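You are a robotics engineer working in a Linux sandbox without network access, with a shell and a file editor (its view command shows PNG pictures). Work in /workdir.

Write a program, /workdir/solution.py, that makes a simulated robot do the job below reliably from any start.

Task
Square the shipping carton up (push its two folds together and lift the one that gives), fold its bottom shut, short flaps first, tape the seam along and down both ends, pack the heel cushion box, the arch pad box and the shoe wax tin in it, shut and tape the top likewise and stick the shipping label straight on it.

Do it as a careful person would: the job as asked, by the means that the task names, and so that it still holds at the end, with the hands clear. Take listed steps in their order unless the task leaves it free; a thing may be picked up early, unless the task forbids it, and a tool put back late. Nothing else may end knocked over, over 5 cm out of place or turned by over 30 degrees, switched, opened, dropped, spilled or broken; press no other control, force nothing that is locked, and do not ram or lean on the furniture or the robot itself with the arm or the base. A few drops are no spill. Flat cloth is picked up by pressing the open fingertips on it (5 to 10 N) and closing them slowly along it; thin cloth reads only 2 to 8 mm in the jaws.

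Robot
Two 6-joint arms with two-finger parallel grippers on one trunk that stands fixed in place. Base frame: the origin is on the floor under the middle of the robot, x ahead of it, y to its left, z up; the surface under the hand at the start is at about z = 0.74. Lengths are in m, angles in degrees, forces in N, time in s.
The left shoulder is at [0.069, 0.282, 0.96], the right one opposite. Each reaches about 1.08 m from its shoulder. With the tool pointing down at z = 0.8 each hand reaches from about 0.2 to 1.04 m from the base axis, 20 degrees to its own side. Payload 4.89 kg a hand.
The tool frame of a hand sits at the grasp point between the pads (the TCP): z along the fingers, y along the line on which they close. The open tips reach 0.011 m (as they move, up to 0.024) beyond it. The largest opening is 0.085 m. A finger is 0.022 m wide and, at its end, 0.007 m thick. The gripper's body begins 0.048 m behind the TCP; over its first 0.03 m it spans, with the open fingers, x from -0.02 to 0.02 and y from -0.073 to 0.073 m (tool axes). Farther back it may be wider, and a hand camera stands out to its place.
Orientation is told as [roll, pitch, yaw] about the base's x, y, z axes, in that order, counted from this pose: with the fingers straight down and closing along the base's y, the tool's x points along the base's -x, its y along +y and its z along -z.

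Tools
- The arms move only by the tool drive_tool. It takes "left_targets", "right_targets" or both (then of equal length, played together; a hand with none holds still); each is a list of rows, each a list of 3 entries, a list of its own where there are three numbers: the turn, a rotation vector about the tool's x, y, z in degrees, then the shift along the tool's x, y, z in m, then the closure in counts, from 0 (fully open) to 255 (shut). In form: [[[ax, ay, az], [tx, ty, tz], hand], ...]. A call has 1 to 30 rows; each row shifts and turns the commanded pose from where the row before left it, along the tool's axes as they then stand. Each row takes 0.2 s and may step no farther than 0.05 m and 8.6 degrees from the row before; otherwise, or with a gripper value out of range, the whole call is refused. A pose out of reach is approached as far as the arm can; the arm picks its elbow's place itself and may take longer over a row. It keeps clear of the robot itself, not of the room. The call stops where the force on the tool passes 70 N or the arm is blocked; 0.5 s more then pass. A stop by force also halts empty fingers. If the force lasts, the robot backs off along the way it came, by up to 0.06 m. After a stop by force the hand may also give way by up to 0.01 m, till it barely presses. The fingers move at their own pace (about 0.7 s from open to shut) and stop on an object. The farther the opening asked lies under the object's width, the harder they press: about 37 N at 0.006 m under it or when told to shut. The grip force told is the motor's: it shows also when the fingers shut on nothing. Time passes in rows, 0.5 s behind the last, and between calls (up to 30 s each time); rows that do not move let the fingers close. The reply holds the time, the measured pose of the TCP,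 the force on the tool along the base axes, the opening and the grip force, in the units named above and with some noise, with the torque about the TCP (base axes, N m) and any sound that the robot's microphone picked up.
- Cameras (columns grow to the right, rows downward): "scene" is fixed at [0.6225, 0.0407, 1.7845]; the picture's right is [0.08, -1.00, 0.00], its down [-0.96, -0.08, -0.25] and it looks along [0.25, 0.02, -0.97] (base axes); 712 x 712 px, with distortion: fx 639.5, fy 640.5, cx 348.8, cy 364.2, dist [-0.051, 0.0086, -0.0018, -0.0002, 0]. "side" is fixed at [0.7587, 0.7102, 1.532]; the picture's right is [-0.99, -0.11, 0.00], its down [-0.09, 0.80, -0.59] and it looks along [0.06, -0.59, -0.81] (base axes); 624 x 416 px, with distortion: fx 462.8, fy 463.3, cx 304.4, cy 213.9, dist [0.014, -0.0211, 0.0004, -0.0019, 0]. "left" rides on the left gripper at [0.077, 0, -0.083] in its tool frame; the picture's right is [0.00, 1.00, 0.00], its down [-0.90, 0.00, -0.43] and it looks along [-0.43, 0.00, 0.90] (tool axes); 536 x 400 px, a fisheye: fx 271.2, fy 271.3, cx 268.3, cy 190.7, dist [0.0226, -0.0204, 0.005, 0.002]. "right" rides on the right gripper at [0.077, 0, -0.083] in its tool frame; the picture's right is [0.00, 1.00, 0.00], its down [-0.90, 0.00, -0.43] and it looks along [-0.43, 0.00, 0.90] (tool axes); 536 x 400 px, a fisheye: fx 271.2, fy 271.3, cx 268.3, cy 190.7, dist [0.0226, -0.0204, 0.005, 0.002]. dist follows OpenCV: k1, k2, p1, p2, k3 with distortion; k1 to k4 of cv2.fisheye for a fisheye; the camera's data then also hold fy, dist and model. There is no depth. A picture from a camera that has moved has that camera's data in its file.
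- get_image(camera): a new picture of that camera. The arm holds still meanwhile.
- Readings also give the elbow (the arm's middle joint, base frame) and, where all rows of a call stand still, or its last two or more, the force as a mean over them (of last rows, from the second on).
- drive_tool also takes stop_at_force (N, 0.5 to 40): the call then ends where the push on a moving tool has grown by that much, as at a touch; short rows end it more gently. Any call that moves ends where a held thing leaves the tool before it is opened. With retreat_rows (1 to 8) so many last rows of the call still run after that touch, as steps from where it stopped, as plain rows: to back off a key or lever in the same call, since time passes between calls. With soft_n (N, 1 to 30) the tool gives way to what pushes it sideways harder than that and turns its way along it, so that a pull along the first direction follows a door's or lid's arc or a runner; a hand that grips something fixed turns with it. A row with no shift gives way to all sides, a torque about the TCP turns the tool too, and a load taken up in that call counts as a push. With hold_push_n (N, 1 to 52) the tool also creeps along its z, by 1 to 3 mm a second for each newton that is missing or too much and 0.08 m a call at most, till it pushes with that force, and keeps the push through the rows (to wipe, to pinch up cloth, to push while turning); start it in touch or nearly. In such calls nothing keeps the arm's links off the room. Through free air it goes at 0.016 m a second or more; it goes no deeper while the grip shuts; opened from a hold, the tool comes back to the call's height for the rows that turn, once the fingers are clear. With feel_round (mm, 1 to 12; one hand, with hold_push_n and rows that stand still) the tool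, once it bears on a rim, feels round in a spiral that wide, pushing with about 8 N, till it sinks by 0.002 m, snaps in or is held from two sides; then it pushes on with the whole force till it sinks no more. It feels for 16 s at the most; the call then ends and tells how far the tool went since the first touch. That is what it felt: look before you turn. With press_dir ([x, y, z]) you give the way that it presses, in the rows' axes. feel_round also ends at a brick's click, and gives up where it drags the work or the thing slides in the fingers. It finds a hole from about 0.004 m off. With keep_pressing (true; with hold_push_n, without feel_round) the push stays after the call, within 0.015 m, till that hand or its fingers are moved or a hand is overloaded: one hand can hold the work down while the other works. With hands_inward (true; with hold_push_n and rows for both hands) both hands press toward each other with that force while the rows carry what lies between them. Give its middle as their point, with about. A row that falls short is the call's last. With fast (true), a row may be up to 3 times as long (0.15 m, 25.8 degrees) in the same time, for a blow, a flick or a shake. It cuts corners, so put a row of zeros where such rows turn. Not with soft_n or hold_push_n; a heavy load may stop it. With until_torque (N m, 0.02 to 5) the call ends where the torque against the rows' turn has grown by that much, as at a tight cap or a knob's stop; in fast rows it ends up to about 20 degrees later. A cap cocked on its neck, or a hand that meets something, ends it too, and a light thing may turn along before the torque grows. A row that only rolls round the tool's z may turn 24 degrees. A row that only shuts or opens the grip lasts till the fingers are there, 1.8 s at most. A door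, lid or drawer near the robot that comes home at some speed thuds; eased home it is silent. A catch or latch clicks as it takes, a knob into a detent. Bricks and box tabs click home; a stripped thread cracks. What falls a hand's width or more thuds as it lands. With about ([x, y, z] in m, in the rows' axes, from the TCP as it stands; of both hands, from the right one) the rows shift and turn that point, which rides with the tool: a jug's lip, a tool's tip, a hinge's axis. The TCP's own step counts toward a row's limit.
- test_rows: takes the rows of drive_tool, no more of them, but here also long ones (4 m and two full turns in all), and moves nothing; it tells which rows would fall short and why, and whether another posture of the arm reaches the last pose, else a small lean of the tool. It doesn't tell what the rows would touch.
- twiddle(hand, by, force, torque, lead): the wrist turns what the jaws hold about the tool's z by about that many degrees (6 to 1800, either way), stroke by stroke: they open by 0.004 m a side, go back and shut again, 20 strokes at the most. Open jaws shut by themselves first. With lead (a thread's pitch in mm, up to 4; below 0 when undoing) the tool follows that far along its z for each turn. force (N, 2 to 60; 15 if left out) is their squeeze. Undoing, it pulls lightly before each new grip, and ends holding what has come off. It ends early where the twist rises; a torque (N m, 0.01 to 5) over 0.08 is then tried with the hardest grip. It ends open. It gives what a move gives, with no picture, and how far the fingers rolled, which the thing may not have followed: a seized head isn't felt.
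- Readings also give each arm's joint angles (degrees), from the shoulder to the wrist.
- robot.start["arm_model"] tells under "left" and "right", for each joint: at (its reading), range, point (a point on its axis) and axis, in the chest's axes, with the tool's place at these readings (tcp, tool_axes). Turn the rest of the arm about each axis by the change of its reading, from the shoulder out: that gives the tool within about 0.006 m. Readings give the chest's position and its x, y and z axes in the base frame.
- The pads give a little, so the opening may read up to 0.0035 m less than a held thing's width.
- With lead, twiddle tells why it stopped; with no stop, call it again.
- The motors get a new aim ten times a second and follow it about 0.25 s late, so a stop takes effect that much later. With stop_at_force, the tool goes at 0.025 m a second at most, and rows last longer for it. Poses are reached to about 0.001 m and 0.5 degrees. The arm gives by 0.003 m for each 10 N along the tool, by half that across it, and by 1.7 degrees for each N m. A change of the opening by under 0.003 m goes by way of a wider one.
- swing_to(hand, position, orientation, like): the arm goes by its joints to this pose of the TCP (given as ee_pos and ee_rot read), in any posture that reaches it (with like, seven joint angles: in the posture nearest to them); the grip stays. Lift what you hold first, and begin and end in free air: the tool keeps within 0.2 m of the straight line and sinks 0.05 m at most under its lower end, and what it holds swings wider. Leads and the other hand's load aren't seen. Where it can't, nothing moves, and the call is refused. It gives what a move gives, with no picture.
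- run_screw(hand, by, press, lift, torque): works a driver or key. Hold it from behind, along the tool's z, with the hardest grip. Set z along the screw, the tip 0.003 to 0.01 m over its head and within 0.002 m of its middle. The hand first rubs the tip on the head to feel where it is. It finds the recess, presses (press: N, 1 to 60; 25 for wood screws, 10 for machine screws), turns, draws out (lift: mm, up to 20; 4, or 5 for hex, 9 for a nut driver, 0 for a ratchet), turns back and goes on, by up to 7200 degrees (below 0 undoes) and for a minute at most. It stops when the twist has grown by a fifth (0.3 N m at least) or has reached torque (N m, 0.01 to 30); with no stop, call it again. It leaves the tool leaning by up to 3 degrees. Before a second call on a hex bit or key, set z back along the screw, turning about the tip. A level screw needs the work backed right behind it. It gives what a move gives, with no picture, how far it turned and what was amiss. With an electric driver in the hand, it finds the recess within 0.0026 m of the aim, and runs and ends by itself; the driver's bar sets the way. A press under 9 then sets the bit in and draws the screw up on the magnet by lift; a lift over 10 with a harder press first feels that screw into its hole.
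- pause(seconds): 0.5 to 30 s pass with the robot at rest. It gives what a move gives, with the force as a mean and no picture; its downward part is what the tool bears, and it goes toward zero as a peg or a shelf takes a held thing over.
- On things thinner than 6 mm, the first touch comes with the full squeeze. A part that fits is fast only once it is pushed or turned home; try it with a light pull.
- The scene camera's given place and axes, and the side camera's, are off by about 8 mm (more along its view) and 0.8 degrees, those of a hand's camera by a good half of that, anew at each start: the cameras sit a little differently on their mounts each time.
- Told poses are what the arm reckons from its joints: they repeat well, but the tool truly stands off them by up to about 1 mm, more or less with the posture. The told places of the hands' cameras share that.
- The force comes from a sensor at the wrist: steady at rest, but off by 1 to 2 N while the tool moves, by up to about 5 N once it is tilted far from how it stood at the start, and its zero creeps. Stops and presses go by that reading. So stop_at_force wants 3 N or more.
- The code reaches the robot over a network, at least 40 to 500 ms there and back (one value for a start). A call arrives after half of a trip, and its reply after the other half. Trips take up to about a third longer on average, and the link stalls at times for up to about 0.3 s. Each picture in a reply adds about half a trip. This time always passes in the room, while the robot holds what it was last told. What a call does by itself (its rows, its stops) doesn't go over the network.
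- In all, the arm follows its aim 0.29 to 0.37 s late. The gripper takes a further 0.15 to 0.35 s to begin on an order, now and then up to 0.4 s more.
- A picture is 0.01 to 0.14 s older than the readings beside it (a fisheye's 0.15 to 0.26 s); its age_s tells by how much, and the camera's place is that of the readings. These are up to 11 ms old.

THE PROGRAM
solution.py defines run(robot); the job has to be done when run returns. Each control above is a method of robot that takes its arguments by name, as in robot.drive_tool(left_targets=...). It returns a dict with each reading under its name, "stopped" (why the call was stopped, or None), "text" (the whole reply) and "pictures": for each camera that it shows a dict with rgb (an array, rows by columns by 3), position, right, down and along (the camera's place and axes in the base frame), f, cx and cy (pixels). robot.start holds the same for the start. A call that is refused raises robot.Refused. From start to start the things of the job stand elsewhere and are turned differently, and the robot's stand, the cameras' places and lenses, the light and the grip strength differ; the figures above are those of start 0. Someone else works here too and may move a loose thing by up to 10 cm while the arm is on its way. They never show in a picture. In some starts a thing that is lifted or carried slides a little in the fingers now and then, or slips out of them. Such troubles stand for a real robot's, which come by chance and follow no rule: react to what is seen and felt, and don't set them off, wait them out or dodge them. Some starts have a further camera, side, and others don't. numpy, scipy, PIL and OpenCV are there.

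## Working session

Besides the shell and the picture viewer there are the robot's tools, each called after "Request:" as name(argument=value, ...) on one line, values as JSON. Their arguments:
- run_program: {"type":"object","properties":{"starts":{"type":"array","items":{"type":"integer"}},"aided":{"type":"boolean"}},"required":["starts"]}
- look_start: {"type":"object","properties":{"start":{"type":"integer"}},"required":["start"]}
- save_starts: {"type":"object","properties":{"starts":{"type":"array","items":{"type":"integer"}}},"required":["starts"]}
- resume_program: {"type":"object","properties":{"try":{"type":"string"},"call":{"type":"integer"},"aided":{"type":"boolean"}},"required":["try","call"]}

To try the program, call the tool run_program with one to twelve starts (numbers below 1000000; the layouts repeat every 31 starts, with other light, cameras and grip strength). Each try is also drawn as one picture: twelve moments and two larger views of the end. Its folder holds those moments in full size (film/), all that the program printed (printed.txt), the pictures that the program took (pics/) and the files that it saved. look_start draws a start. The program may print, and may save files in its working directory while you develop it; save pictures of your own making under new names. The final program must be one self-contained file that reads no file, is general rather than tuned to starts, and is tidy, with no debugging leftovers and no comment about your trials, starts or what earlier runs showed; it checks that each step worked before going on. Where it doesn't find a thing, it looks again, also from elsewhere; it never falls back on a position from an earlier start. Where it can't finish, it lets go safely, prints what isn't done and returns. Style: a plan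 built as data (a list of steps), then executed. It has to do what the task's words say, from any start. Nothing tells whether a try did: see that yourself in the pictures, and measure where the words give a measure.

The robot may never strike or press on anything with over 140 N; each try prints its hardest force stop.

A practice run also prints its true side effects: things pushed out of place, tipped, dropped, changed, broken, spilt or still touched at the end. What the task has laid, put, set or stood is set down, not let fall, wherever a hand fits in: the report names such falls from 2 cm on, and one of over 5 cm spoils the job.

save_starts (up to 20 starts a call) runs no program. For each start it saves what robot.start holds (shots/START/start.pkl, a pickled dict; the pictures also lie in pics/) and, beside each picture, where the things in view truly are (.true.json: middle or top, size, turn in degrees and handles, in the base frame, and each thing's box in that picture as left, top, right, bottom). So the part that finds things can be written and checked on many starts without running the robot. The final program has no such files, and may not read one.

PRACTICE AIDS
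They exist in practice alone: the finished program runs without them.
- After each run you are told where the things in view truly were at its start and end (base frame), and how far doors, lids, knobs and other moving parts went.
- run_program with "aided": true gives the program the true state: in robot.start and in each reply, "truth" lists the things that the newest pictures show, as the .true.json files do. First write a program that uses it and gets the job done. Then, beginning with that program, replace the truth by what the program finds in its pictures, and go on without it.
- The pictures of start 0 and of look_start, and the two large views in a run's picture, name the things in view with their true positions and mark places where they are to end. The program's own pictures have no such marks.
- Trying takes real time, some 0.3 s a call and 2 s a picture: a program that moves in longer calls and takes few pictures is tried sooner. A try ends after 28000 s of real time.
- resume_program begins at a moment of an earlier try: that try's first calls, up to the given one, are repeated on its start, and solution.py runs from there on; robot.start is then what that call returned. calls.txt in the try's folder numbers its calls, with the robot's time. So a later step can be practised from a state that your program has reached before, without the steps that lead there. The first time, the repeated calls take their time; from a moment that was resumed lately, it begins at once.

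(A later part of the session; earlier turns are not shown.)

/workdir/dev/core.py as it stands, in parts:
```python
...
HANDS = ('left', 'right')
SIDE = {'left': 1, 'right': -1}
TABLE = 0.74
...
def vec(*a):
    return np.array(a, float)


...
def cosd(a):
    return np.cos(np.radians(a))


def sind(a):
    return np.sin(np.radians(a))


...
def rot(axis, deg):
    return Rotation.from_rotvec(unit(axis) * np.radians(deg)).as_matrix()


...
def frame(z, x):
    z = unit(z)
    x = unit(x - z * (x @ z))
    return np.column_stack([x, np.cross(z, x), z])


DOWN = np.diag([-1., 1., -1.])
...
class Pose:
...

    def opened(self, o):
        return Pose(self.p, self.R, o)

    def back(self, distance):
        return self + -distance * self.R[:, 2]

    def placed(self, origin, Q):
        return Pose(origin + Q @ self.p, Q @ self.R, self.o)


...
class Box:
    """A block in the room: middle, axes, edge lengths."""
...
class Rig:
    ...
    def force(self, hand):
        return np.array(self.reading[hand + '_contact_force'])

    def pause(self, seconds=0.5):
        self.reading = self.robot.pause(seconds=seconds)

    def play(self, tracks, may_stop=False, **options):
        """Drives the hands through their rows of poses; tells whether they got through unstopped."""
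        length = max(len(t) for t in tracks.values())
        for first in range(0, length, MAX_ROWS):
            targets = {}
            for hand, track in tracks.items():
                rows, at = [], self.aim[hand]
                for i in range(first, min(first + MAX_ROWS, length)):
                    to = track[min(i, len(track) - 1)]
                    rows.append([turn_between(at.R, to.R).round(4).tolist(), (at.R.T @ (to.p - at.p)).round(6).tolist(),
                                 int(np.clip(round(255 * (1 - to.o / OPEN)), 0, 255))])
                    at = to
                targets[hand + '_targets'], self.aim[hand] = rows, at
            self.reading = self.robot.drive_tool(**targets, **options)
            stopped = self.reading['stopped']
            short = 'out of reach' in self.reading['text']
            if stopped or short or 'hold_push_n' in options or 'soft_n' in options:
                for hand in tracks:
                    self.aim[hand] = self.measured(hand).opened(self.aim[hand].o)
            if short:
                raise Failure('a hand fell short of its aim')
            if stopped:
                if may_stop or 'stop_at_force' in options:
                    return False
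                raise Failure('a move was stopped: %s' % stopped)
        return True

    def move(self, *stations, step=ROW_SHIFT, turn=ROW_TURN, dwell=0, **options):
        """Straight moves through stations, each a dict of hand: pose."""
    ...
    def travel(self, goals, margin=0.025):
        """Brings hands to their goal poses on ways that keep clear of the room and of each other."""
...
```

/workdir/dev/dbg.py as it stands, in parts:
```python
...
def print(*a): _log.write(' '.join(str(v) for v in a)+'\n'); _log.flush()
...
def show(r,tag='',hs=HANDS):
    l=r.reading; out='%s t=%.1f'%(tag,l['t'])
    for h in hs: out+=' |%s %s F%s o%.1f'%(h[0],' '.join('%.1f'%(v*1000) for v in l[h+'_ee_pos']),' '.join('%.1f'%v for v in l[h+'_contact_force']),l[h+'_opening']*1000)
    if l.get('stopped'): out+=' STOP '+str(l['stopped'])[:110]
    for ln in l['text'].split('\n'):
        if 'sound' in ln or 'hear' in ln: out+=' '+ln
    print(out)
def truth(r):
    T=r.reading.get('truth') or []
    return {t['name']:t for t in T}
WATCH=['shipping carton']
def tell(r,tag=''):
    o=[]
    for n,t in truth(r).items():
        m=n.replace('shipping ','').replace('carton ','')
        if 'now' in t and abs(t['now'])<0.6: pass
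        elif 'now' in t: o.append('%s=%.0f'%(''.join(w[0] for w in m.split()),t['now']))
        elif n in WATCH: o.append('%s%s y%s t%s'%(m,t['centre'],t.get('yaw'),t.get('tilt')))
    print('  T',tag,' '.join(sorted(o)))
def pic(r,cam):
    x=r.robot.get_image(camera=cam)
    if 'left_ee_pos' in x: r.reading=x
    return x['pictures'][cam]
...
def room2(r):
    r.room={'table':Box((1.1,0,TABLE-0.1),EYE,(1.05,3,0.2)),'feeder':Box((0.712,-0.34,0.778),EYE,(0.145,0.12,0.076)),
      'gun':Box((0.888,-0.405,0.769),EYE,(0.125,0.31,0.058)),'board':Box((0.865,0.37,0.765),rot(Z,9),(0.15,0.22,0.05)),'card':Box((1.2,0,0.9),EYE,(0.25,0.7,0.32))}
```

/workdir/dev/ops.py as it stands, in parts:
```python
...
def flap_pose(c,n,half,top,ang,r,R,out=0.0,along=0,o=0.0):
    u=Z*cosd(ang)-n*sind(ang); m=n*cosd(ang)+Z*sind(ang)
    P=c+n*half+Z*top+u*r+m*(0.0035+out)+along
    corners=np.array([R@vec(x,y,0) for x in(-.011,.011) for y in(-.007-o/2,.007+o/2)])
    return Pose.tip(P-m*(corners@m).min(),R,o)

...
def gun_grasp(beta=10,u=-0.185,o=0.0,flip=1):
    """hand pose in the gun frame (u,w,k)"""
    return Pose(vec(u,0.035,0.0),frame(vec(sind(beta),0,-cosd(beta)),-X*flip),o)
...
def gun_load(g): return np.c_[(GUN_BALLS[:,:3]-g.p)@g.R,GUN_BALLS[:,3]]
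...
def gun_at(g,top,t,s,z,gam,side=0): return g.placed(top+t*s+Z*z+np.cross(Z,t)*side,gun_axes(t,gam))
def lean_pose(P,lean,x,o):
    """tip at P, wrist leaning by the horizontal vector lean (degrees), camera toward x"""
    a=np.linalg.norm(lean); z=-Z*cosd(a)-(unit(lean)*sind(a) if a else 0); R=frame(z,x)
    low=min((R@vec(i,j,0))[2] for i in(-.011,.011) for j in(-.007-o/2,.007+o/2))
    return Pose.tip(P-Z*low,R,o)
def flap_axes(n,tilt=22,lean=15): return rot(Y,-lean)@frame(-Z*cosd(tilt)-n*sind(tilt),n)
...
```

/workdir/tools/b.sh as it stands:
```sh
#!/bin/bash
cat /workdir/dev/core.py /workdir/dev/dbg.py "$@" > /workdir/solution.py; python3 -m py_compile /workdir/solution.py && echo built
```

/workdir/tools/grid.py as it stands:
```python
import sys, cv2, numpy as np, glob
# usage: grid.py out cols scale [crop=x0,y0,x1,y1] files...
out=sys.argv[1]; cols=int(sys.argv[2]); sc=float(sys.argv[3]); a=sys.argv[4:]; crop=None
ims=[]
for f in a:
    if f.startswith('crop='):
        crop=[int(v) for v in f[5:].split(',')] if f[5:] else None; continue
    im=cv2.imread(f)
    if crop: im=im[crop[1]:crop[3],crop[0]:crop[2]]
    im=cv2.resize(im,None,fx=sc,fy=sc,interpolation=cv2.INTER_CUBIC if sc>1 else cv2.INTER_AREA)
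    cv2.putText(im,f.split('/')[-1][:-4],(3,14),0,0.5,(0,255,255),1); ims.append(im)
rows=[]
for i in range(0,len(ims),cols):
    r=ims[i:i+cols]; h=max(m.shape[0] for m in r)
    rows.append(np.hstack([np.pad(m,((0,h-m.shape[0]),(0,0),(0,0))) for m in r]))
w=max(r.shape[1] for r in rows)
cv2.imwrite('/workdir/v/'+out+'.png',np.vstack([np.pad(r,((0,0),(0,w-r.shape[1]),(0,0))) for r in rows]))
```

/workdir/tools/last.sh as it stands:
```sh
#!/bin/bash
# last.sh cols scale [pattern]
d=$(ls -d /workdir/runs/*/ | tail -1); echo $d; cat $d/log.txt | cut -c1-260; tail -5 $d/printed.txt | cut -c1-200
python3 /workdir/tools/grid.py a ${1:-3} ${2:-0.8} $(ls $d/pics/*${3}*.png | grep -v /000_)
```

View /workdir/v/a.png

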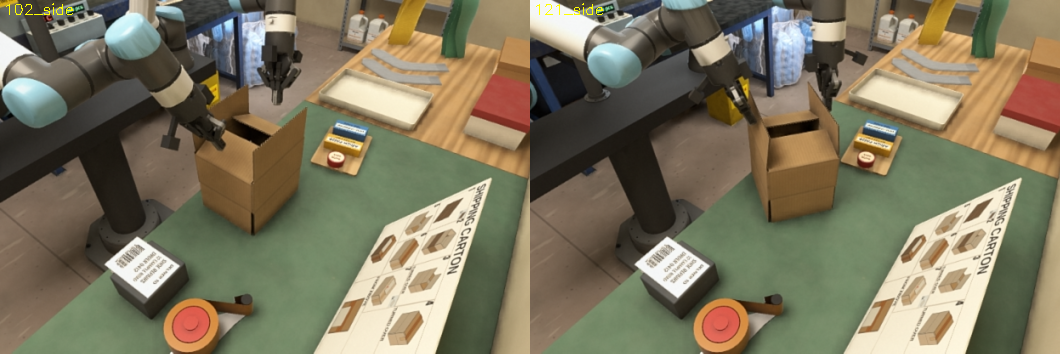

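```bash
cd /workdir; tail -18 runs/014_start2/calls.txt; cat > dev/e6.py <<'E'
@guarded
def run(r):
    room2(r); WATCH.append('red tape gun')
    for h in HANDS: r.aim[h].o=0
    c=vec(0.739,0.0605,TABLE); Q=rot(Z,51); t=Q@Y; k=np.cross(Z,t)
    r.room['carton']=Box(c+Z*0.141,Q,(0.19,0.23,0.282))
    r.move({h:r.aim[h]+vec(0,0,0.05) for h in HANDS})
    T=c+Z*0.1955
    A=lambda z: lean_pose(c+Z*(0.1915+z)-k*0.04,-k*3,-k,0.085)
    RB=frame(-Z*cosd(22)-k*sind(22),k)
    B=lambda ang,rr=0.075,out=0: flap_pose(c,k,0.09,0.192,ang,rr,RB,out,-t*0.04,0.05)
    r.travel({'left':A(0.11),'right':B(0,out=0.025)}); del r.room['carton']
    r.move({'left':A(0.03)},{'left':A(-0.005)},step=0.025,dwell=2); show(r,'A'); tell(r)
    for a0,a1 in((0,15),(25,45),(60,90)):
        r.move(*[{'right':B(a,0.075-0.02*a/90)} for a in np.linspace(a0,a1,3)],dwell=2); show(r,a1); tell(r)
    pic(r,'side')
    r.move({'right':r.aim['right']-Z*0.002},{'left':A(0.11)}); show(r,'B'); tell(r)
    RA=frame(-Z*cosd(20)-t*sind(20),t)
    A2=lambda ang,rr=0.075,out=0: flap_pose(c,-k,0.09,0.192,ang,rr,RA,out,t*0.05,0.0)
    r.room['carton']=Box(c+Z*0.141-k*0.092,Q,(0.004,0.23,0.282))
    r.travel({'left':A2(0,out=0.02)}); del r.room['carton']
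    r.move(*[{'left':A2(a,0.075-0.015*a/90)} for a in np.linspace(0,88,9)],dwell=2); show(r,'A2'); tell(r)
    H=lambda z,o: lean_pose(T+t*0.05+Z*z,t*20,t,o)
    r.move({'left':H(0.002,0.055)},step=0.008,dwell=2); show(r,'hold'); tell(r)
    r.move({'left':H(-0.004,0.055)},step=0.012,dwell=2); show(r,'hold'); tell(r); pic(r,'side')
    r.move({'right':r.aim['right'].back(0.05)}); show(r,'off'); tell(r)
    r.room['carton']=Box(c+Z*0.098,Q,(0.19,0.23,0.196))
    g=gun_grasp(10,flip=-1); G=g.placed(vec(0.9395,-0.2625,0.769),np.column_stack([Y,-X,Z]))
    r.travel({'right':G.opened(0.06).back(0.08)}); pic(r,'right')
    del r.room['gun']
    r.move({'right':G.opened(0.06)},step=0.02); r.move({'right':G},dwell=4); show(r,'grip'); pic(r,'right'); tell(r)
    r.move({'right':G+Z*0.02},{'right':G+vec(-0.02,0,0.12)},step=0.02); show(r,'lift'); pic(r,'right'); tell(r); print(r.reading['right_ft_torque'])
    r.load['right']=gun_load(g)
    r.travel({'right':gun_at(g,T,t,-0.15,-0.055,105)}); show(r,'ready'); pic(r,'right'); tell(r); pic(r,'side'); pic(r,'left'); print(r.reading['right_ft_torque'])
E
tools/b.sh dev/ops.py dev/e6.py
cat > tools/state.py <<'E'
import json
def save(P):
    d={}
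    for h in HANDS: d.update({h+'_ee_pos':P[h].p.tolist(),h+'_ee_rot':Rotation.from_matrix(P[h].R@DOWN).as_euler('xyz',degrees=True).tolist(),h+'_opening':P[h].o})
    json.dump(d,open('/tmp/s.json','w'))
E
python3 - <<'E'
for f in('dev/core.py','dev/ops.py','tools/state.py'): exec(open(f).read())
t=rot(Z,50)@Y
save({h:flap_pose(vec(0.74,0.06,0.74),SIDE[h]*t,0.11,0.188,10,0.06,flap_axes(SIDE[h]*t,15,15)) for h in HANDS})
E
python3 tools/dry.py /tmp/s.json | grep -v "^  T"
```

```text
72 171.1 s drive_tool
73 171.3 s get_image
74 172.4 s drive_tool
75 174.9 s drive_tool
76 176.4 s drive_tool
77 179.0 s drive_tool
78 180.5 s drive_tool
79 182.0 s drive_tool
80 184.9 s drive_tool
81 187.5 s drive_tool
82 192.2 s pause
83 194.3 s drive_tool
84 195.5 s drive_tool
85 199.9 s drive_tool
86 201.4 s drive_tool
87 203.3 s drive_tool
88 205.7 s drive_tool
89 205.8 s get_image
built
   !! call 1 run line 439 {'l-carton': -0.0057, 'r-carton': -0.0077}
A t=7.8 |l 764.5 92.0 937.0 F0.0 0.0 0.0 o85.0 |r 684.3 -70.6 1025.9 F0.0 0.0 0.0 o50.0
15 t=9.6 |l 764.5 92.0 937.0 F0.0 0.0 0.0 o85.0 |r 712.9 -35.4 1023.3 F0.0 0.0 0.0 o50.0
45 t=11.4 |l 764.5 92.0 937.0 F0.0 0.0 0.0 o85.0 |r 734.1 -9.1 1002.4 F0.0 0.0 0.0 o50.0
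90 t=13.2 |l 764.5 92.0 937.0 F0.0 0.0 0.0 o85.0 |r 743.3 2.2 958.5 F0.0 0.0 0.0 o50.0Traceback (most recent call last):
  File "/workdir/tools/dry.py", line 40, in <module>
    t=time.process_time(); F=Fake(st); ns['run'](F); print('calls',F.n,'sim',round(F.t),'cpu',round(time.process_time()-t,1))
                                       ~~~~~~~~~^^^
  File "solution.py", line 397, in run
    try: f(r)
         ~^^^
  File "solution.py", line 449, in run
    r.move({'right':r.aim['right']-Z*0.002},{'left':A(0.11)}); show(r,'B'); tell(r)
                    ~~~~~~~~~~~~~~^~~~~~~~
TypeError: unsupported operand type(s) for -: 'Pose' and 'float'
```

```bash
cd /workdir; python3 - <<'E'
s=open('dev/core.py').read()
s=s.replace("""    def opened(self, o):""","""    def __sub__(self, shift):
        return self + -shift

    def opened(self, o):""").replace("return self + -distance * self.R[:, 2]","return self - distance * self.R[:, 2]")
open('dev/core.py','w').write(s)
E
tools/b.sh dev/ops.py dev/e6.py; python3 tools/dry.py /tmp/s.json | grep -v "^  T" | tail -16
```

```text
built
15 t=9.6 |l 764.5 92.0 937.0 F0.0 0.0 0.0 o85.0 |r 712.9 -35.4 1023.3 F0.0 0.0 0.0 o50.0
45 t=11.4 |l 764.5 92.0 937.0 F0.0 0.0 0.0 o85.0 |r 734.1 -9.1 1002.4 F0.0 0.0 0.0 o50.0
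90 t=13.2 |l 764.5 92.0 937.0 F0.0 0.0 0.0 o85.0 |r 743.3 2.2 958.5 F0.0 0.0 0.0 o50.0
B t=14.8 |l 764.5 92.0 1052.0 F0.0 0.0 0.0 o85.0 |r 743.3 2.2 956.5 F0.0 0.0 0.0 o50.0
A2 t=21.6 |l 712.7 120.4 964.0 F0.0 0.0 0.0 o0.0 |r 743.3 2.2 956.5 F0.0 0.0 0.0 o50.0
hold t=23.6 |l 695.0 96.1 959.5 F0.0 0.0 0.0 o55.0 |r 743.3 2.2 956.5 F0.0 0.0 0.0 o50.0
hold t=25.0 |l 695.0 96.1 953.5 F0.0 0.0 0.0 o55.0 |r 743.3 2.2 956.5 F0.0 0.0 0.0 o50.0
off t=26.2 |l 695.0 96.1 953.5 F0.0 0.0 0.0 o55.0 |r 731.5 -12.4 1002.9 F0.0 0.0 0.0 o50.0
   !! call 14 run line 466 {'r-table': 0.0098}
   !! call 15 run line 466 {'r-table': 0.0043}
grip t=34.4 |l 695.0 96.1 953.5 F0.0 0.0 0.0 o55.0 |r 904.5 -447.5 769.0 F0.0 0.0 0.0 o0.0
lift t=36.6 |l 695.0 96.1 953.5 F0.0 0.0 0.0 o55.0 |r 884.5 -447.5 889.0 F0.0 0.0 0.0 o0.0
[0, 0, 0]
ready t=42.8 |l 695.0 96.1 953.5 F0.0 0.0 0.0 o55.0 |r 919.1 -85.3 1050.1 F0.0 0.0 0.0 o0.0
[0, 0, 0]
calls 17 sim 43 cpu 0.9
```

Request:
resume_program(try="014_start2", call=83, aided=true)

```text
start 2: the program ran to its end; ended at 223 s after 15 calls; force stops 0; side effects: order carton back bottom is still touched; order carton front bottom is still touched; picture: runs/015_start2/film.png
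truly, at the start (base frame, m): shipping carton middle [0.788, 0.07, 0.742], turned -90.0 degrees; heel cushion box middle [0.853, 0.449, 0.767], turned -171.0 degrees; shipping carton inside top [0.743, 0.07, 0.833], turned -90.0 degrees; arch pad box middle [0.865, 0.37, 0.764], turned -171.0 degrees; shoe wax tin middle [0.877, 0.292, 0.761], turned -171.0 degrees; shipping label middle [0.709, -0.34, 0.815], turned -90.0 degrees; shipping carton back bottom flap middle [0.692, -0.11, 0.752], turned to 0.0 degrees (shut 90.0, open 0.0); shipping carton right bottom flap middle [0.696, -0.13, 0.745], turned to -0.0 degrees (shut 90.0, open 0.0); shipping carton back wall middle [0.788, -0.11, 0.752], turned to 178.0 degrees (shut 90.0, open 0.0); shipping carton right wall middle [0.788, -0.13, 0.745], turned to 2.0 degrees (shut 90.0, open 0.0); label feeder middle [0.723, -0.34, 0.777], turned -90.0 degrees; shipping carton back top flap middle [0.884, -0.11, 0.752], turned to 0.0 degrees (shut 90.0, open 0.0); shipping carton right top flap middle [0.88, -0.13, 0.745], turned to -0.0 degrees (shut 90.0, open 0.0); shipping carton front bottom flap middle [0.692, 0.07, 0.742], turned to 0.0 degrees (shut 90.0, open 0.0); shipping carton left bottom flap middle [0.696, 0.09, 0.749], turned to 0.0 degrees (shut 90.0, open 0.0); shipping carton left wall middle [0.788, 0.09, 0.749], turned to 2.0 degrees (shut 90.0, open 0.0)
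truly, at the end (base frame, m): shipping carton middle [0.698, -0.016, 0.881], turned -23.0 degrees; heel cushion box middle [0.853, 0.449, 0.767], turned -171.0 degrees; shipping carton inside top [0.734, 0.068, 0.926], turned -23.0 degrees; arch pad box middle [0.865, 0.37, 0.764], turned -171.0 degrees; shoe wax tin middle [0.877, 0.292, 0.761], turned -171.0 degrees; shipping label middle [0.709, -0.34, 0.815], turned -90.0 degrees; shipping carton left bottom flap middle [0.676, 0.092, 0.928], turned to 89.7 degrees (shut 90.0, open 0.0); shipping carton front bottom flap middle [0.716, 0.026, 0.934], turned to 87.5 degrees (shut 90.0, open 0.0); shipping carton back bottom flap middle [0.759, 0.108, 0.936], turned to 85.7 degrees (shut 90.0, open 0.0); shipping carton right bottom flap middle [0.799, 0.042, 0.928], turned to 89.7 degrees (shut 90.0, open 0.0); shipping carton left wall middle [0.635, 0.112, 0.881], turned to 87.9 degrees (shut 90.0, open 0.0); shipping carton back wall middle [0.777, 0.15, 0.881], turned to 92.1 degrees (shut 90.0, open 0.0); shipping carton right wall middle [0.84, 0.023, 0.881], turned to 87.9 degrees (shut 90.0, open 0.0); shipping carton left top flap middle [0.635, 0.112, 0.789], turned to -0.0 degrees (shut 90.0, open 0.0); shipping carton front top flap middle [0.699, -0.013, 0.785], turned to 3.2 degrees (shut 90.0, open 0.0); shipping carton right top flap middle [0.84, 0.023, 0.789], turned to -0.0 degrees (shut 90.0, open 0.0)
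truly, parts that move: shipping carton back bottom flap turns from 90 (shut) to 0 (open) degrees: 0 at the start, 0 to 88.7 on the way, 85.7 at the end; shipping carton right bottom flap turns from 90 (shut) to 0 (open) degrees: -0 at the start, -0 to 120.1 on the way, 89.7 at the end; shipping carton back wall turns from 90 (shut) to 0 (open) degrees: 178 at the start, 90.2 to 178 on the way, 92.1 at the end; shipping carton right wall turns from 90 (shut) to 0 (open) degrees: 2 at the start, 2 to 89.8 on the way, 87.9 at the end; shipping carton back top flap turns from 90 (shut) to 0 (open) degrees: 0 at the start, 0 to 12.5 on the way, 0.4 at the end; shipping carton right top flap turns from 90 (shut) to 0 (open) degrees: -0 at the start, -0 to -0 on the way, -0 at the end; shipping carton front bottom flap turns from 90 (shut) to 0 (open) degrees: 0 at the start, 0 to 89.3 on the way, 87.5 at the end; shipping carton left bottom flap turns from 90 (shut) to 0 (open) degrees: 0 at the start, 0 to 119.9 on the way, 89.7 at the end
```

```bash
cd /workdir; stat -c %y solution.py; tools/last.sh 3 0.85
```

```text
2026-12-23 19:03:45.113275899 +0000
/workdir/runs/015_start2/
A t=202.6 |l 764.0 92.1 938.3 F-0.7 0.2 4.0 o85.3 |r 684.3 -70.0 1026.4 F-0.8 0.5 -1.5 o50.5
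  T  bw=91 carton[0.681, -0.011, 0.881] y-39.0 t90 lbf=93 lw=89 rbf=93 rw=89
15 t=204.4 |l 764.1 92.4 938.1 F1.0 1.8 3.0 o85.3 |r 713.1 -34.9 1024.4 F-3.2 -1.9 1.3 o50.8
  T  btf=5 bw=91 carton[0.686, -0.004, 0.881] y-39.0 t90 fbf=9 lbf=93 lw=89 rbf=93 rw=89
45 t=206.3 |l 764.2 92.4 938.4 F1.6 1.2 3.4 o85.3 |r 734.1 -8.7 1005.5 F-3.6 -3.4 5.1 o51.3
  T  bbf=3 btf=12 bw=92 carton[0.703, 0.014, 0.881] y-37.0 t91 fbf=18 ftf=-1 lbf=92 lw=88 rbf=92 rw=88
90 t=208.9 |l 763.4 91.7 938.7 F-0.8 -0.7 3.9 o85.3 |r 743.8 3.1 963.5 F-1.3 -0.5 9.3 o51.3
  T  bbf=1 btf=11 bw=92 carton[0.701, 0.012, 0.881] y-37.0 t90 fbf=67 lbf=92 lw=88 rbf=92 rw=88
B t=210.8 |l 763.5 91.8 1052.6 F-0.2 0.5 0.6 o84.8 |r 743.8 2.7 963.0 F-1.6 -0.4 11.3 o51.3
  T  bbf=1 btf=10 bw=92 carton[0.701, 0.011, 0.881] y-37.0 t90 fbf=68 lbf=89 lw=88 rbf=88 rw=88
A2 t=217.9 |l 713.3 123.5 967.7 F3.2 6.2 8.3 o0.0 |r 742.9 1.5 959.9 F-4.7 -5.6 6.6 o51.3
  T  bbf=85 bw=92 carton[0.699, 0.009, 0.881] y-37.0 t90 fbf=78 ftf=2 lbf=90 lw=88 rbf=90 rw=88
hold t=220.0 |l 694.7 97.6 961.8 F1.6 0.9 6.1 o55.6 |r 744.1 2.1 959.1 F-0.4 -3.5 4.5 o51.3
  T  bbf=83 bw=92 carton[0.698, -0.016, 0.881] y-23.0 t90 fbf=85 ftf=3 lbf=90 lw=88 rbf=90 rw=88
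hold t=221.4 |l 694.0 96.8 957.1 F0.4 0.4 9.1 o55.1 |r 744.0 2.7 957.5 F-0.1 0.2 1.9 o50.5
  T  bbf=89 bw=92 carton[0.698, -0.016, 0.881] y-23.0 t90 fbf=89 ftf=3 lbf=90 lw=88 rbf=90 rw=88
FAIL a move was stopped: stopped in row 2 (right hand): the held thing left the tool; the commanded pose is now the measured one
 t=222.8 |l 694.4 97.1 958.6 F1.6 -0.4 7.9 o55.1 |r 741.4 -0.6 965.4 F1.0 1.0 -1.0 o50.5 STOP stopped in row 2 (right hand): the held thing left the tool; the commanded pose is now the measured one
[]
  T  bbf=87 bw=92 carton[0.698, -0.016, 0.881] y-23.0 t90 fbf=88 ftf=3 lbf=90 lw=88 rbf=90 rw=88
```

View /workdir/v/a.png

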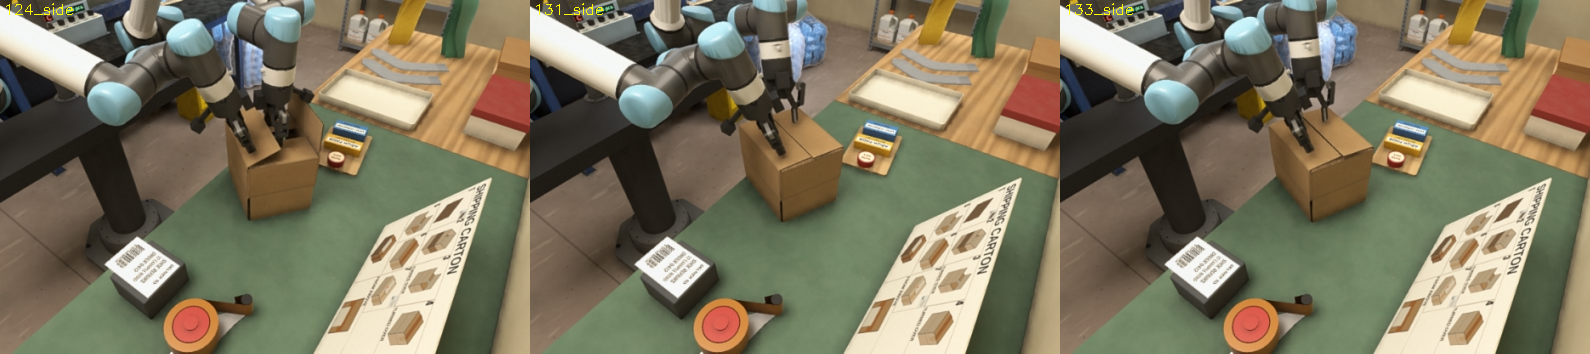

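```bash
cd /workdir; python3 - <<'E'
s=open('dev/core.py').read()
s=s.replace("""            if stopped:
                if may_stop""","""            if stopped and 'left the tool' in stopped and not any(v is not None for v in self.load.values()):
                return self.move({h: t[-1] for h, t in tracks.items()}, may_stop=may_stop, **options)
            if stopped:
                if may_stop""")
open('dev/core.py','w').write(s)
E
cat > dev/e7.py <<'E'
def ang(r,n): return truth(r).get('shipping carton '+n,{}).get('now',99)
@guarded
def run(r):
    room2(r); WATCH.append('red tape gun')
    for h in HANDS: r.aim[h].o=0
    c=vec(0.739,0.0605,TABLE); Q=rot(Z,51); t=Q@Y; k=np.cross(Z,t)
    N={'left':t,'right':-t}
    FP=lambda ang,out=0: {h:flap_pose(c,N[h],0.11,0.188,ang,0.06,flap_axes(N[h],15,15),out) for h in HANDS}
    r.move(FP(40))
    for i in range(4):
        r.move(*[FP(a) for a in np.linspace(70,125,4)]); r.pause(2); show(r,'short'); tell(r); r.pause(10); show(r,'short')
        r.move(FP(90),FP(55)); tell(r,'rel')
        if ang(r,'left bottom flap')>=88: break
    else: return
    r.room['carton']=Box(c+Z*0.141,Q,(0.19,0.23,0.282))
    N={'left':-k,'right':k}
    FP=lambda ang,out=0: {h:flap_pose(c,N[h],0.09,0.192,ang,0.065,flap_axes(N[h],15,15),out) for h in HANDS}
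    r.move({h:r.aim[h]+vec(0,0,0.08) for h in HANDS})
    r.travel(FP(0,out=0.025)); del r.room['carton']
    r.move(FP(0),step=0.01)
    for a0,a1 in((5,15),(20,30),(40,60),(70,90)):
        r.move(*[FP(a) for a in np.linspace(a0,a1,3)],dwell=2); show(r,a1); tell(r)
        if np.linalg.norm(r.force('left'))>15: return
    pic(r,'side'); r.pause(5)
    r.move(*[FP(a) for a in np.linspace(80,10,6)]); tell(r,'rel'); pic(r,'side')
    r.room['carton']=Box(c+Z*0.135,Q,(0.19,0.23,0.27))
    r.move({h:r.aim[h]+vec(0,0,0.05) for h in HANDS})
    T=c+Z*0.1955
    g=gun_grasp(10,flip=-1); G=g.placed(vec(0.9395,-0.2625,0.769),np.column_stack([Y,-X,Z]))
    H=lambda z,o: lean_pose(T+t*0.06+Z*z,t*20,t,o)
    r.travel({'left':H(0.1,0.085),'right':G.opened(0.06).back(0.08)}); r.room['carton']=Box(c+Z*0.098,Q,(0.19,0.23,0.196))
    r.move({'left':H(0.05,0.085)},{'left':H(0.003,0.065)},step=0.012); show(r,'hold'); tell(r)
    r.move({'left':H(-0.004,0.065)},step=0.012); show(r,'hold'); tell(r); pic(r,'side'); pic(r,'right')
    del r.room['gun']
    r.move({'right':G.opened(0.06)},step=0.02); r.move({'right':G},dwell=4); show(r,'grip'); pic(r,'right'); tell(r)
    r.move({'right':G+Z*0.02},{'right':G+vec(-0.02,0,0.12)},step=0.02); show(r,'lift'); pic(r,'right'); tell(r); print(r.reading['right_ft_torque'])
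    r.load['right']=gun_load(g)
    r.travel({'right':gun_at(g,T,t,-0.15,-0.055,105)}); show(r,'ready'); pic(r,'right'); tell(r); pic(r,'side'); pic(r,'left'); print(r.reading['right_ft_torque'])
E
tools/b.sh dev/ops.py dev/e7.py; python3 tools/dry.py /tmp/s.json | grep -v "^  T" | grep "!!\|FAIL\|calls"
```

```text
built
   !! call 4 run line 455 {'l-carton': -0.0187, 'r-carton': -0.0123}
   !! call 12 run line 464 {'r-carton': 0.01}
   !! call 14 run line 469 {'l-carton': 0.0036}
   !! call 15 run line 470 {'l-carton': -0.0034}
   !! call 16 run line 472 {'r-table': 0.0098}
   !! call 17 run line 472 {'r-table': 0.0043}
calls 19 sim 58 cpu 0.7
```

Request:
resume_program(try="014_start2", call=83, aided=true)

```text
start 2: the program ran to its end; ended at 261 s after 17 calls; force stops 0; side effects: none; picture: runs/016_start2/film.png
truly, at the start (base frame, m): shipping carton middle [0.788, 0.07, 0.742], turned -90.0 degrees; heel cushion box middle [0.853, 0.449, 0.767], turned -171.0 degrees; shipping carton inside top [0.743, 0.07, 0.833], turned -90.0 degrees; arch pad box middle [0.865, 0.37, 0.764], turned -171.0 degrees; shoe wax tin middle [0.877, 0.292, 0.761], turned -171.0 degrees; shipping label middle [0.709, -0.34, 0.815], turned -90.0 degrees; shipping carton back bottom flap middle [0.692, -0.11, 0.752], turned to 0.0 degrees (shut 90.0, open 0.0); shipping carton right bottom flap middle [0.696, -0.13, 0.745], turned to -0.0 degrees (shut 90.0, open 0.0); shipping carton back wall middle [0.788, -0.11, 0.752], turned to 178.0 degrees (shut 90.0, open 0.0); shipping carton right wall middle [0.788, -0.13, 0.745], turned to 2.0 degrees (shut 90.0, open 0.0); label feeder middle [0.723, -0.34, 0.777], turned -90.0 degrees; shipping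 carton back top flap middle [0.884, -0.11, 0.752], turned to 0.0 degrees (shut 90.0, open 0.0); shipping carton right top flap middle [0.88, -0.13, 0.745], turned to -0.0 degrees (shut 90.0, open 0.0); shipping carton front bottom flap middle [0.692, 0.07, 0.742], turned to 0.0 degrees (shut 90.0, open 0.0); shipping carton left bottom flap middle [0.696, 0.09, 0.749], turned to 0.0 degrees (shut 90.0, open 0.0); shipping carton left wall middle [0.788, 0.09, 0.749], turned to 2.0 degrees (shut 90.0, open 0.0)
truly, at the end (base frame, m): shipping carton middle [0.68, -0.011, 0.881], turned -39.0 degrees; heel cushion box middle [0.853, 0.449, 0.767], turned -171.0 degrees; shipping carton inside top [0.738, 0.06, 0.926], turned -39.0 degrees; arch pad box middle [0.865, 0.37, 0.764], turned -171.0 degrees; shoe wax tin middle [0.877, 0.292, 0.761], turned -171.0 degrees; shipping label middle [0.709, -0.34, 0.815], turned -90.0 degrees; shipping carton left bottom flap middle [0.686, 0.103, 0.941], turned to 73.4 degrees (shut 90.0, open 0.0); shipping carton right bottom flap middle [0.793, 0.017, 0.942], turned to 72.6 degrees (shut 90.0, open 0.0); shipping carton left wall middle [0.653, 0.131, 0.881], turned to 89.2 degrees (shut 90.0, open 0.0); shipping carton front bottom flap middle [0.68, -0.011, 0.978], turned to 0.0 degrees (shut 90.0, open 0.0); shipping carton back bottom flap middle [0.799, 0.13, 0.978], turned to -0.0 degrees (shut 90.0, open 0.0); shipping carton right wall middle [0.826, -0.011, 0.881], turned to 89.2 degrees (shut 90.0, open 0.0); shipping carton back wall middle [0.799, 0.13, 0.881], turned to 90.8 degrees (shut 90.0, open 0.0); shipping carton left top flap middle [0.653, 0.131, 0.789], turned to -0.0 degrees (shut 90.0, open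 0.0); shipping carton right top flap middle [0.826, -0.011, 0.789], turned to -0.0 degrees (shut 90.0, open 0.0); shipping carton front top flap middle [0.681, -0.01, 0.785], turned to 0.9 degrees (shut 90.0, open 0.0)
truly, parts that move: shipping carton back bottom flap turns from 90 (shut) to 0 (open) degrees: 0 at the start, 0 to 0 on the way, -0 at the end; shipping carton right bottom flap turns from 90 (shut) to 0 (open) degrees: -0 at the start, -0 to 120 on the way, 72.6 at the end; shipping carton back wall turns from 90 (shut) to 0 (open) degrees: 178 at the start, 90.7 to 178 on the way, 90.8 at the end; shipping carton right wall turns from 90 (shut) to 0 (open) degrees: 2 at the start, 2 to 89.3 on the way, 89.2 at the end; shipping carton back top flap turns from 90 (shut) to 0 (open) degrees: 0 at the start, 0 to 0 on the way, 0 at the end; shipping carton right top flap turns from 90 (shut) to 0 (open) degrees: -0 at the start, -0 to -0 on the way, -0 at the end; shipping carton front bottom flap turns from 90 (shut) to 0 (open) degrees: 0 at the start, 0 to 0 on the way, 0 at the end; shipping carton left bottom flap turns from 90 (shut) to 0 (open) degrees: 0 at the start, 0 to 121.2 on the way, 73.4 at the end
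```

```bash
cd /workdir; stat -c %y solution.py; tools/last.sh 3 0.85
```

```text
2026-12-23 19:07:32.638572728 +0000
/workdir/runs/016_start2/
short t=199.8 |l 687.0 97.6 927.6 F1.0 -1.5 5.2 o0.0 |r 780.6 22.5 927.9 F-0.7 -0.4 2.5 o0.0
  T  bw=91 carton[0.681, -0.011, 0.881] y-39.0 t90 ftf=1 lbf=121 lw=89 rbf=120 rw=89
short t=210.5 |l 687.0 97.5 927.5 F1.0 -1.5 5.5 o0.0 |r 780.5 22.6 927.8 F-0.8 -0.3 2.3 o0.0
  T rel bw=91 carton[0.681, -0.011, 0.881] y-39.0 t90 ftf=1 lbf=73 lw=89 rbf=72 rw=89
short t=216.1 |l 687.3 98.0 927.6 F1.2 -2.0 5.1 o0.0 |r 780.5 22.7 927.2 F-0.4 -0.1 2.9 o0.0
  T  bw=91 carton[0.681, -0.01, 0.881] y-39.0 t90 ftf=1 lbf=121 lw=89 rbf=120 rw=89
short t=226.8 |l 687.3 97.9 927.5 F1.2 -2.1 4.7 o0.0 |r 780.5 22.8 927.1 F0.0 0.0 2.5 o0.0
  T rel bw=91 carton[0.681, -0.01, 0.881] y-39.0 t90 ftf=1 lbf=73 lw=89 rbf=72 rw=89
short t=232.4 |l 687.1 97.9 927.8 F0.6 -1.7 5.3 o0.0 |r 780.7 22.7 927.7 F-0.2 0.0 2.6 o0.0
  T  bw=91 carton[0.68, -0.01, 0.881] y-39.0 t90 ftf=1 lbf=120 lw=89 rbf=120 rw=89
short t=243.0 |l 687.2 97.8 927.8 F0.6 -1.9 5.2 o0.0 |r 780.6 22.7 927.7 F-1.0 0.2 3.0 o0.0
  T rel bw=91 carton[0.68, -0.01, 0.881] y-39.0 t90 ftf=1 lbf=73 lw=89 rbf=72 rw=89
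short t=248.6 |l 686.7 97.6 927.3 F2.2 -2.1 4.6 o0.0 |r 780.1 22.5 927.3 F-0.3 -0.4 2.8 o0.0
  T  bw=91 carton[0.68, -0.011, 0.881] y-39.0 t90 ftf=1 lbf=121 lw=89 rbf=120 rw=89
short t=259.3 |l 686.5 97.7 927.1 F1.9 -2.6 5.0 o0.0 |r 780.0 22.6 927.2 F-0.5 0.1 2.9 o0.0
  T rel bw=91 carton[0.68, -0.011, 0.881] y-39.0 t90 ftf=1 lbf=73 lw=89 rbf=73 rw=89ls: cannot access '/workdir/runs/016_start2//pics/**.png': No such file or directory
Traceback (most recent call last):
  File "/workdir/tools/grid.py", line 16, in <module>
    w=max(r.shape[1] for r in rows)
ValueError: max() iterable argument is empty
```

```bash
cd /workdir; cat > dev/e6.py <<'E'
@guarded
def run(r):
    room2(r); WATCH.append('red tape gun')
    for h in HANDS: r.aim[h].o=0
    c=vec(0.739,0.0605,TABLE); Q=rot(Z,51); t=Q@Y; k=np.cross(Z,t)
    r.room['carton']=Box(c+Z*0.141,Q,(0.19,0.23,0.282))
    r.move({h:r.aim[h]+vec(0,0,0.05) for h in HANDS})
    T=c+Z*0.1955
    A=lambda z: lean_pose(c+Z*(0.1915+z)-k*0.04,k*1,-k,0.085)
    RB=frame(-Z*cosd(22)-k*sind(22),k)
    B=lambda ang,rr=0.075,out=0: flap_pose(c,k,0.09,0.192,ang,rr,RB,out,-t*0.0,0.05)
    r.travel({'left':A(0.11),'right':B(0,0.084,out=0.025)}); del r.room['carton']
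    r.move({'left':A(0.03)},{'left':A(-0.027)},step=0.025,dwell=2); show(r,'A'); tell(r); pic(r,'side')
    for a0,a1 in((0,15),(25,45),(60,90)):
        r.move(*[{'right':B(a,0.084-0.03*a/90)} for a in np.linspace(a0,a1,3)],dwell=2); show(r,a1); tell(r)
    r.move({'right':r.aim['right']-Z*0.004},{'left':A(0.11)}); show(r,'B'); tell(r)
    RA=frame(-Z*cosd(15)+k*sind(15),-k)
    A2=lambda ang,rr=0.075,out=0: flap_pose(c,-k,0.09,0.192,ang,rr,RA,out,t*0.0,0.05)
    r.room['carton']=Box(c+Z*0.141-k*0.092,Q,(0.004,0.23,0.282))
    r.travel({'left':A2(0,0.08,out=0.02)}); del r.room['carton']
    r.move(*[{'left':A2(a,0.08-0.025*a/90)} for a in np.linspace(0,92,9)],dwell=2); show(r,'A2'); tell(r); r.pause(4)
    r.move(*[{'left':A2(a,0.055),'right':B(a,0.055)} for a in (70,50,30)]); r.move({h:r.aim[h]+Z*0.07 for h in HANDS}); tell(r,'rel'); pic(r,'side')
    cc=truth(r)['shipping carton']; Q=rot(Z,cc['yaw']+90); t=Q@Y; k=np.cross(Z,t); c=vec(*cc['centre'][:2],TABLE)-k*0.092; print(c,Q); T=c+Z*0.1955
    r.room['carton']=Box(c+Z*0.135,Q,(0.19,0.23,0.27))
    g=gun_grasp(10,flip=-1); G=g.placed(vec(0.9395,-0.2625,0.769),np.column_stack([Y,-X,Z]))
    H=lambda z,o: lean_pose(T+t*0.06+Z*z,t*20,t,o)
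    r.travel({'left':H(0.1,0.085),'right':G.opened(0.06).back(0.08)}); r.room['carton']=Box(c+Z*0.098,Q,(0.19,0.23,0.196))
    r.move({'left':H(0.05,0.085)},{'left':H(0.003,0.065)},step=0.012); show(r,'hold'); tell(r)
    r.move({'left':H(-0.005,0.065)},step=0.012); show(r,'hold'); tell(r); pic(r,'right')
    del r.room['gun']
    r.move({'right':G.opened(0.06)},step=0.02); r.move({'right':G},dwell=4); show(r,'grip'); pic(r,'right'); tell(r)
    r.move({'right':G+Z*0.02},{'right':G+vec(-0.02,0,0.12)},step=0.02); show(r,'lift'); pic(r,'right'); tell(r); print(r.reading['right_ft_torque'])
    r.load['right']=gun_load(g)
    r.travel({'right':gun_at(g,T,t,-0.15,-0.055,105)}); show(r,'ready'); pic(r,'right'); tell(r); pic(r,'side'); pic(r,'left'); print(r.reading['right_ft_torque'])
E
sed -i "s/^def truth(r):/def truth(r):\n    if not r.reading.get('truth') and r.reading['text']=='': return {'shipping carton':{'centre':[0.681,-0.011,0.881],'yaw':-39}}/" dev/dbg.py
tools/b.sh dev/ops.py dev/e6.py; python3 tools/dry.py /tmp/s.json | grep "!!\|FAIL\|calls\|Error"
```

```text
built
   !! call 1 run line 445 {'l-carton': -0.0057, 'r-carton': -0.0077}
   !! call 13 run line 466 {'l-carton': 0.0036}
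   !! call 14 run line 467 {'l-carton': -0.0044}
   !! call 15 run line 469 {'r-table': 0.0098}
   !! call 16 run line 469 {'r-table': 0.0043}
calls 18 sim 47 cpu 0.9
```

Request:
resume_program(try="014_start2", call=83, aided=true)

```text
start 2: the program ran to its end; ended at 247 s after 27 calls; force stops 0; side effects: order carton back bottom is still touched; order carton front bottom is still touched; order gun is still touched; picture: runs/017_start2/film.png
truly, at the start (base frame, m): shipping carton middle [0.788, 0.07, 0.742], turned -90.0 degrees; heel cushion box middle [0.853, 0.449, 0.767], turned -171.0 degrees; shipping carton inside top [0.743, 0.07, 0.833], turned -90.0 degrees; arch pad box middle [0.865, 0.37, 0.764], turned -171.0 degrees; shoe wax tin middle [0.877, 0.292, 0.761], turned -171.0 degrees; shipping label middle [0.709, -0.34, 0.815], turned -90.0 degrees; shipping carton back bottom flap middle [0.692, -0.11, 0.752], turned to 0.0 degrees (shut 90.0, open 0.0); shipping carton right bottom flap middle [0.696, -0.13, 0.745], turned to -0.0 degrees (shut 90.0, open 0.0); shipping carton back wall middle [0.788, -0.11, 0.752], turned to 178.0 degrees (shut 90.0, open 0.0); shipping carton right wall middle [0.788, -0.13, 0.745], turned to 2.0 degrees (shut 90.0, open 0.0); label feeder middle [0.723, -0.34, 0.777], turned -90.0 degrees; shipping carton back top flap middle [0.884, -0.11, 0.752], turned to 0.0 degrees (shut 90.0, open 0.0); shipping carton right top flap middle [0.88, -0.13, 0.745], turned to -0.0 degrees (shut 90.0, open 0.0); shipping carton front bottom flap middle [0.692, 0.07, 0.742], turned to 0.0 degrees (shut 90.0, open 0.0); shipping carton left bottom flap middle [0.696, 0.09, 0.749],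 turned to 0.0 degrees (shut 90.0, open 0.0); shipping carton left wall middle [0.788, 0.09, 0.749], turned to 2.0 degrees (shut 90.0, open 0.0)
truly, at the end (base frame, m): shipping carton middle [0.681, -0.011, 0.881], turned -39.0 degrees; heel cushion box middle [0.853, 0.449, 0.767], turned -171.0 degrees; shipping carton inside top [0.739, 0.06, 0.926], turned -39.0 degrees; arch pad box middle [0.865, 0.37, 0.764], turned -171.0 degrees; shoe wax tin middle [0.877, 0.292, 0.761], turned -171.0 degrees; shipping label middle [0.709, -0.34, 0.815], turned -90.0 degrees; shipping carton left bottom flap middle [0.688, 0.101, 0.928], turned to 89.7 degrees (shut 90.0, open 0.0); red tape gun middle [0.925, -0.087, 1.006], turned 142.0 degrees; shipping carton front bottom flap middle [0.71, 0.024, 0.933], turned to 89.5 degrees (shut 90.0, open 0.0); shipping carton back bottom flap middle [0.769, 0.094, 0.933], turned to 88.6 degrees (shut 90.0, open 0.0); shipping carton left wall middle [0.653, 0.13, 0.881], turned to 89.5 degrees (shut 90.0, open 0.0); shipping carton back wall middle [0.798, 0.13, 0.881], turned to 90.5 degrees (shut 90.0, open 0.0); shipping carton right bottom flap middle [0.791, 0.017, 0.928], turned to 89.7 degrees (shut 90.0, open 0.0); shipping carton left top flap middle [0.653, 0.13, 0.789], turned to -0.0 degrees (shut 90.0, open 0.0); shipping carton right wall middle [0.826, -0.012, 0.881], turned to 89.5 degrees (shut 90.0, open 0.0); shipping carton front top flap middle [0.681, -0.011, 0.785], turned to 1.1 degrees (shut 90.0, open 0.0)
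truly, parts that move: shipping carton back bottom flap turns from 90 (shut) to 0 (open) degrees: 0 at the start, 0 to 88.6 on the way, 88.6 at the end; shipping carton right bottom flap turns from 90 (shut) to 0 (open) degrees: -0 at the start, -0 to 110.4 on the way, 89.7 at the end; shipping carton back wall turns from 90 (shut) to 0 (open) degrees: 178 at the start, 90.5 to 178 on the way, 90.5 at the end; shipping carton right wall turns from 90 (shut) to 0 (open) degrees: 2 at the start, 2 to 89.5 on the way, 89.5 at the end; shipping carton back top flap turns from 90 (shut) to 0 (open) degrees: 0 at the start, 0 to 1.8 on the way, 0.9 at the end; shipping carton right top flap turns from 90 (shut) to 0 (open) degrees: -0 at the start, -0 to -0 on the way, -0 at the end; shipping carton front bottom flap turns from 90 (shut) to 0 (open) degrees: 0 at the start, 0 to 89.9 on the way, 89.5 at the end; shipping carton left bottom flap turns from 90 (shut) to 0 (open) degrees: 0 at the start, 0 to 111.5 on the way, 89.7 at the end
```

```bash
cd /workdir; stat -c %y solution.py; tools/last.sh 3 0.85
```

```text
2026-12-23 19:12:14.754584627 +0000
/workdir/runs/017_start2/
A t=202.6 |l 764.4 92.0 917.1 F-0.5 0.1 5.7 o85.3 |r 653.6 -44.9 1035.3 F-0.9 0.3 -1.5 o50.5
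  T  bw=91 carton[0.681, -0.011, 0.881] y-39.0 t90 lbf=111 lw=89 rbf=110 rw=89
15 t=204.8 |l 764.9 93.1 916.7 F2.0 1.9 4.9 o85.3 |r 682.9 -8.7 1031.9 F-2.7 -2.5 1.9 o50.8
  T  btf=2 bw=91 carton[0.682, -0.009, 0.881] y-39.0 t90 fbf=14 lbf=111 lw=89 rbf=110 rw=89
45 t=206.6 |l 764.6 92.8 916.6 F0.9 1.4 4.6 o85.3 |r 706.0 18.7 1007.8 F-0.7 -1.9 3.9 o50.8
  T  btf=2 bw=91 carton[0.682, -0.009, 0.881] y-39.0 t90 fbf=43 lbf=111 lw=89 rbf=110 rw=89
90 t=208.5 |l 763.9 91.7 916.1 F-0.9 -1.4 4.0 o85.3 |r 713.4 28.2 962.1 F1.1 2.7 5.7 o50.8
  T  bw=91 carton[0.681, -0.011, 0.881] y-39.0 t90 fbf=84 lbf=112 lw=89 rbf=110 rw=89
B t=210.2 |l 764.0 92.3 1052.3 F0.2 0.2 0.1 o84.8 |r 713.1 27.9 957.9 F-0.7 0.8 4.6 o50.8
  T  bw=91 carton[0.68, -0.011, 0.881] y-39.0 t90 fbf=89 ftf=2 lbf=90 lw=89 rbf=90 rw=89
A2 t=215.6 |l 763.6 91.2 960.4 F-1.3 -1.5 7.2 o50.5 |r 713.4 27.7 957.3 F0.7 2.8 3.6 o50.8
  T  bbf=85 btf=1 bw=91 carton[0.68, -0.011, 0.881] y-39.0 t90 fbf=90 ftf=1 lbf=90 lw=89 rbf=90 rw=89
  T rel bbf=48 btf=1 bw=91 carton[0.68, -0.011, 0.881] y-39.0 t90 fbf=52 ftf=1 lbf=88 lw=89 rbf=88 rw=89
[0.7379 0.0605 0.74  ] [[ 0.6293 -0.7771  0.    ]
 [ 0.7771  0.6293  0.    ]
 [ 0.      0.      1.    ]]
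hold t=230.8 |l 687.5 102.1 961.9 F1.3 -2.3 8.9 o65.6 |r 904.4 -462.3 851.0 F-0.3 -0.7 -0.7 o60.5
  T  bbf=82 bw=90 carton[0.681, -0.011, 0.881] y-39.0 t90 fbf=82 ftf=1 lbf=89 lw=90 rbf=89 red tape gun[0.888, -0.405, 0.769] y90.0 t0 rw=90
hold t=231.9 |l 687.1 101.6 954.6 F0.8 -2.0 10.0 o65.9 |r 904.4 -462.3 851.0 F0.2 -0.3 -0.9 o60.5
  T  bbf=88 bw=90 carton[0.681, -0.011, 0.881] y-39.0 t90 fbf=89 ftf=1 lbf=90 lw=90 rbf=90 red tape gun[0.888, -0.405, 0.769] y90.0 t0 rw=90
grip t=236.3 |l 687.3 102.0 954.3 F1.2 -2.8 8.9 o65.6 |r 904.8 -448.9 772.2 F0.3 0.6 0.0 o21.9
  T  bbf=88 bw=90 carton[0.681, -0.011, 0.881] y-39.0 t90 fbf=89 ftf=1 lbf=90 lw=90 rbf=90 red tape gun[0.888, -0.405, 0.769] y90.0 t0 rw=90
lift t=238.9 |l 687.4 102.1 954.2 F0.5 -2.4 9.5 o65.6 |r 884.3 -447.9 891.8 F0.2 -0.3 -4.5 o21.9
  T  bbf=88 bw=90 carton[0.681, -0.011, 0.881] y-39.0 t90 fbf=89 ftf=1 lbf=90 lw=90 rbf=90 red tape gun[0.867, -0.405, 0.889] y90.0 t0 rw=90
[-0.17, -0.01, 0.0]
ready t=245.7 |l 687.4 102.4 954.2 F1.0 -2.3 9.4 o65.6 |r 918.7 -85.4 1051.9 F-1.5 0.7 -6.0 o21.9
  T  bbf=89 bw=90 carton[0.681, -0.011, 0.881] y-39.0 t90 fbf=90 ftf=1 lbf=90 lw=90 rbf=90 red tape gun[0.925, -0.087, 1.006] y142.0 t90 rw=90
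[0.16, -0.12, -0.18]
```

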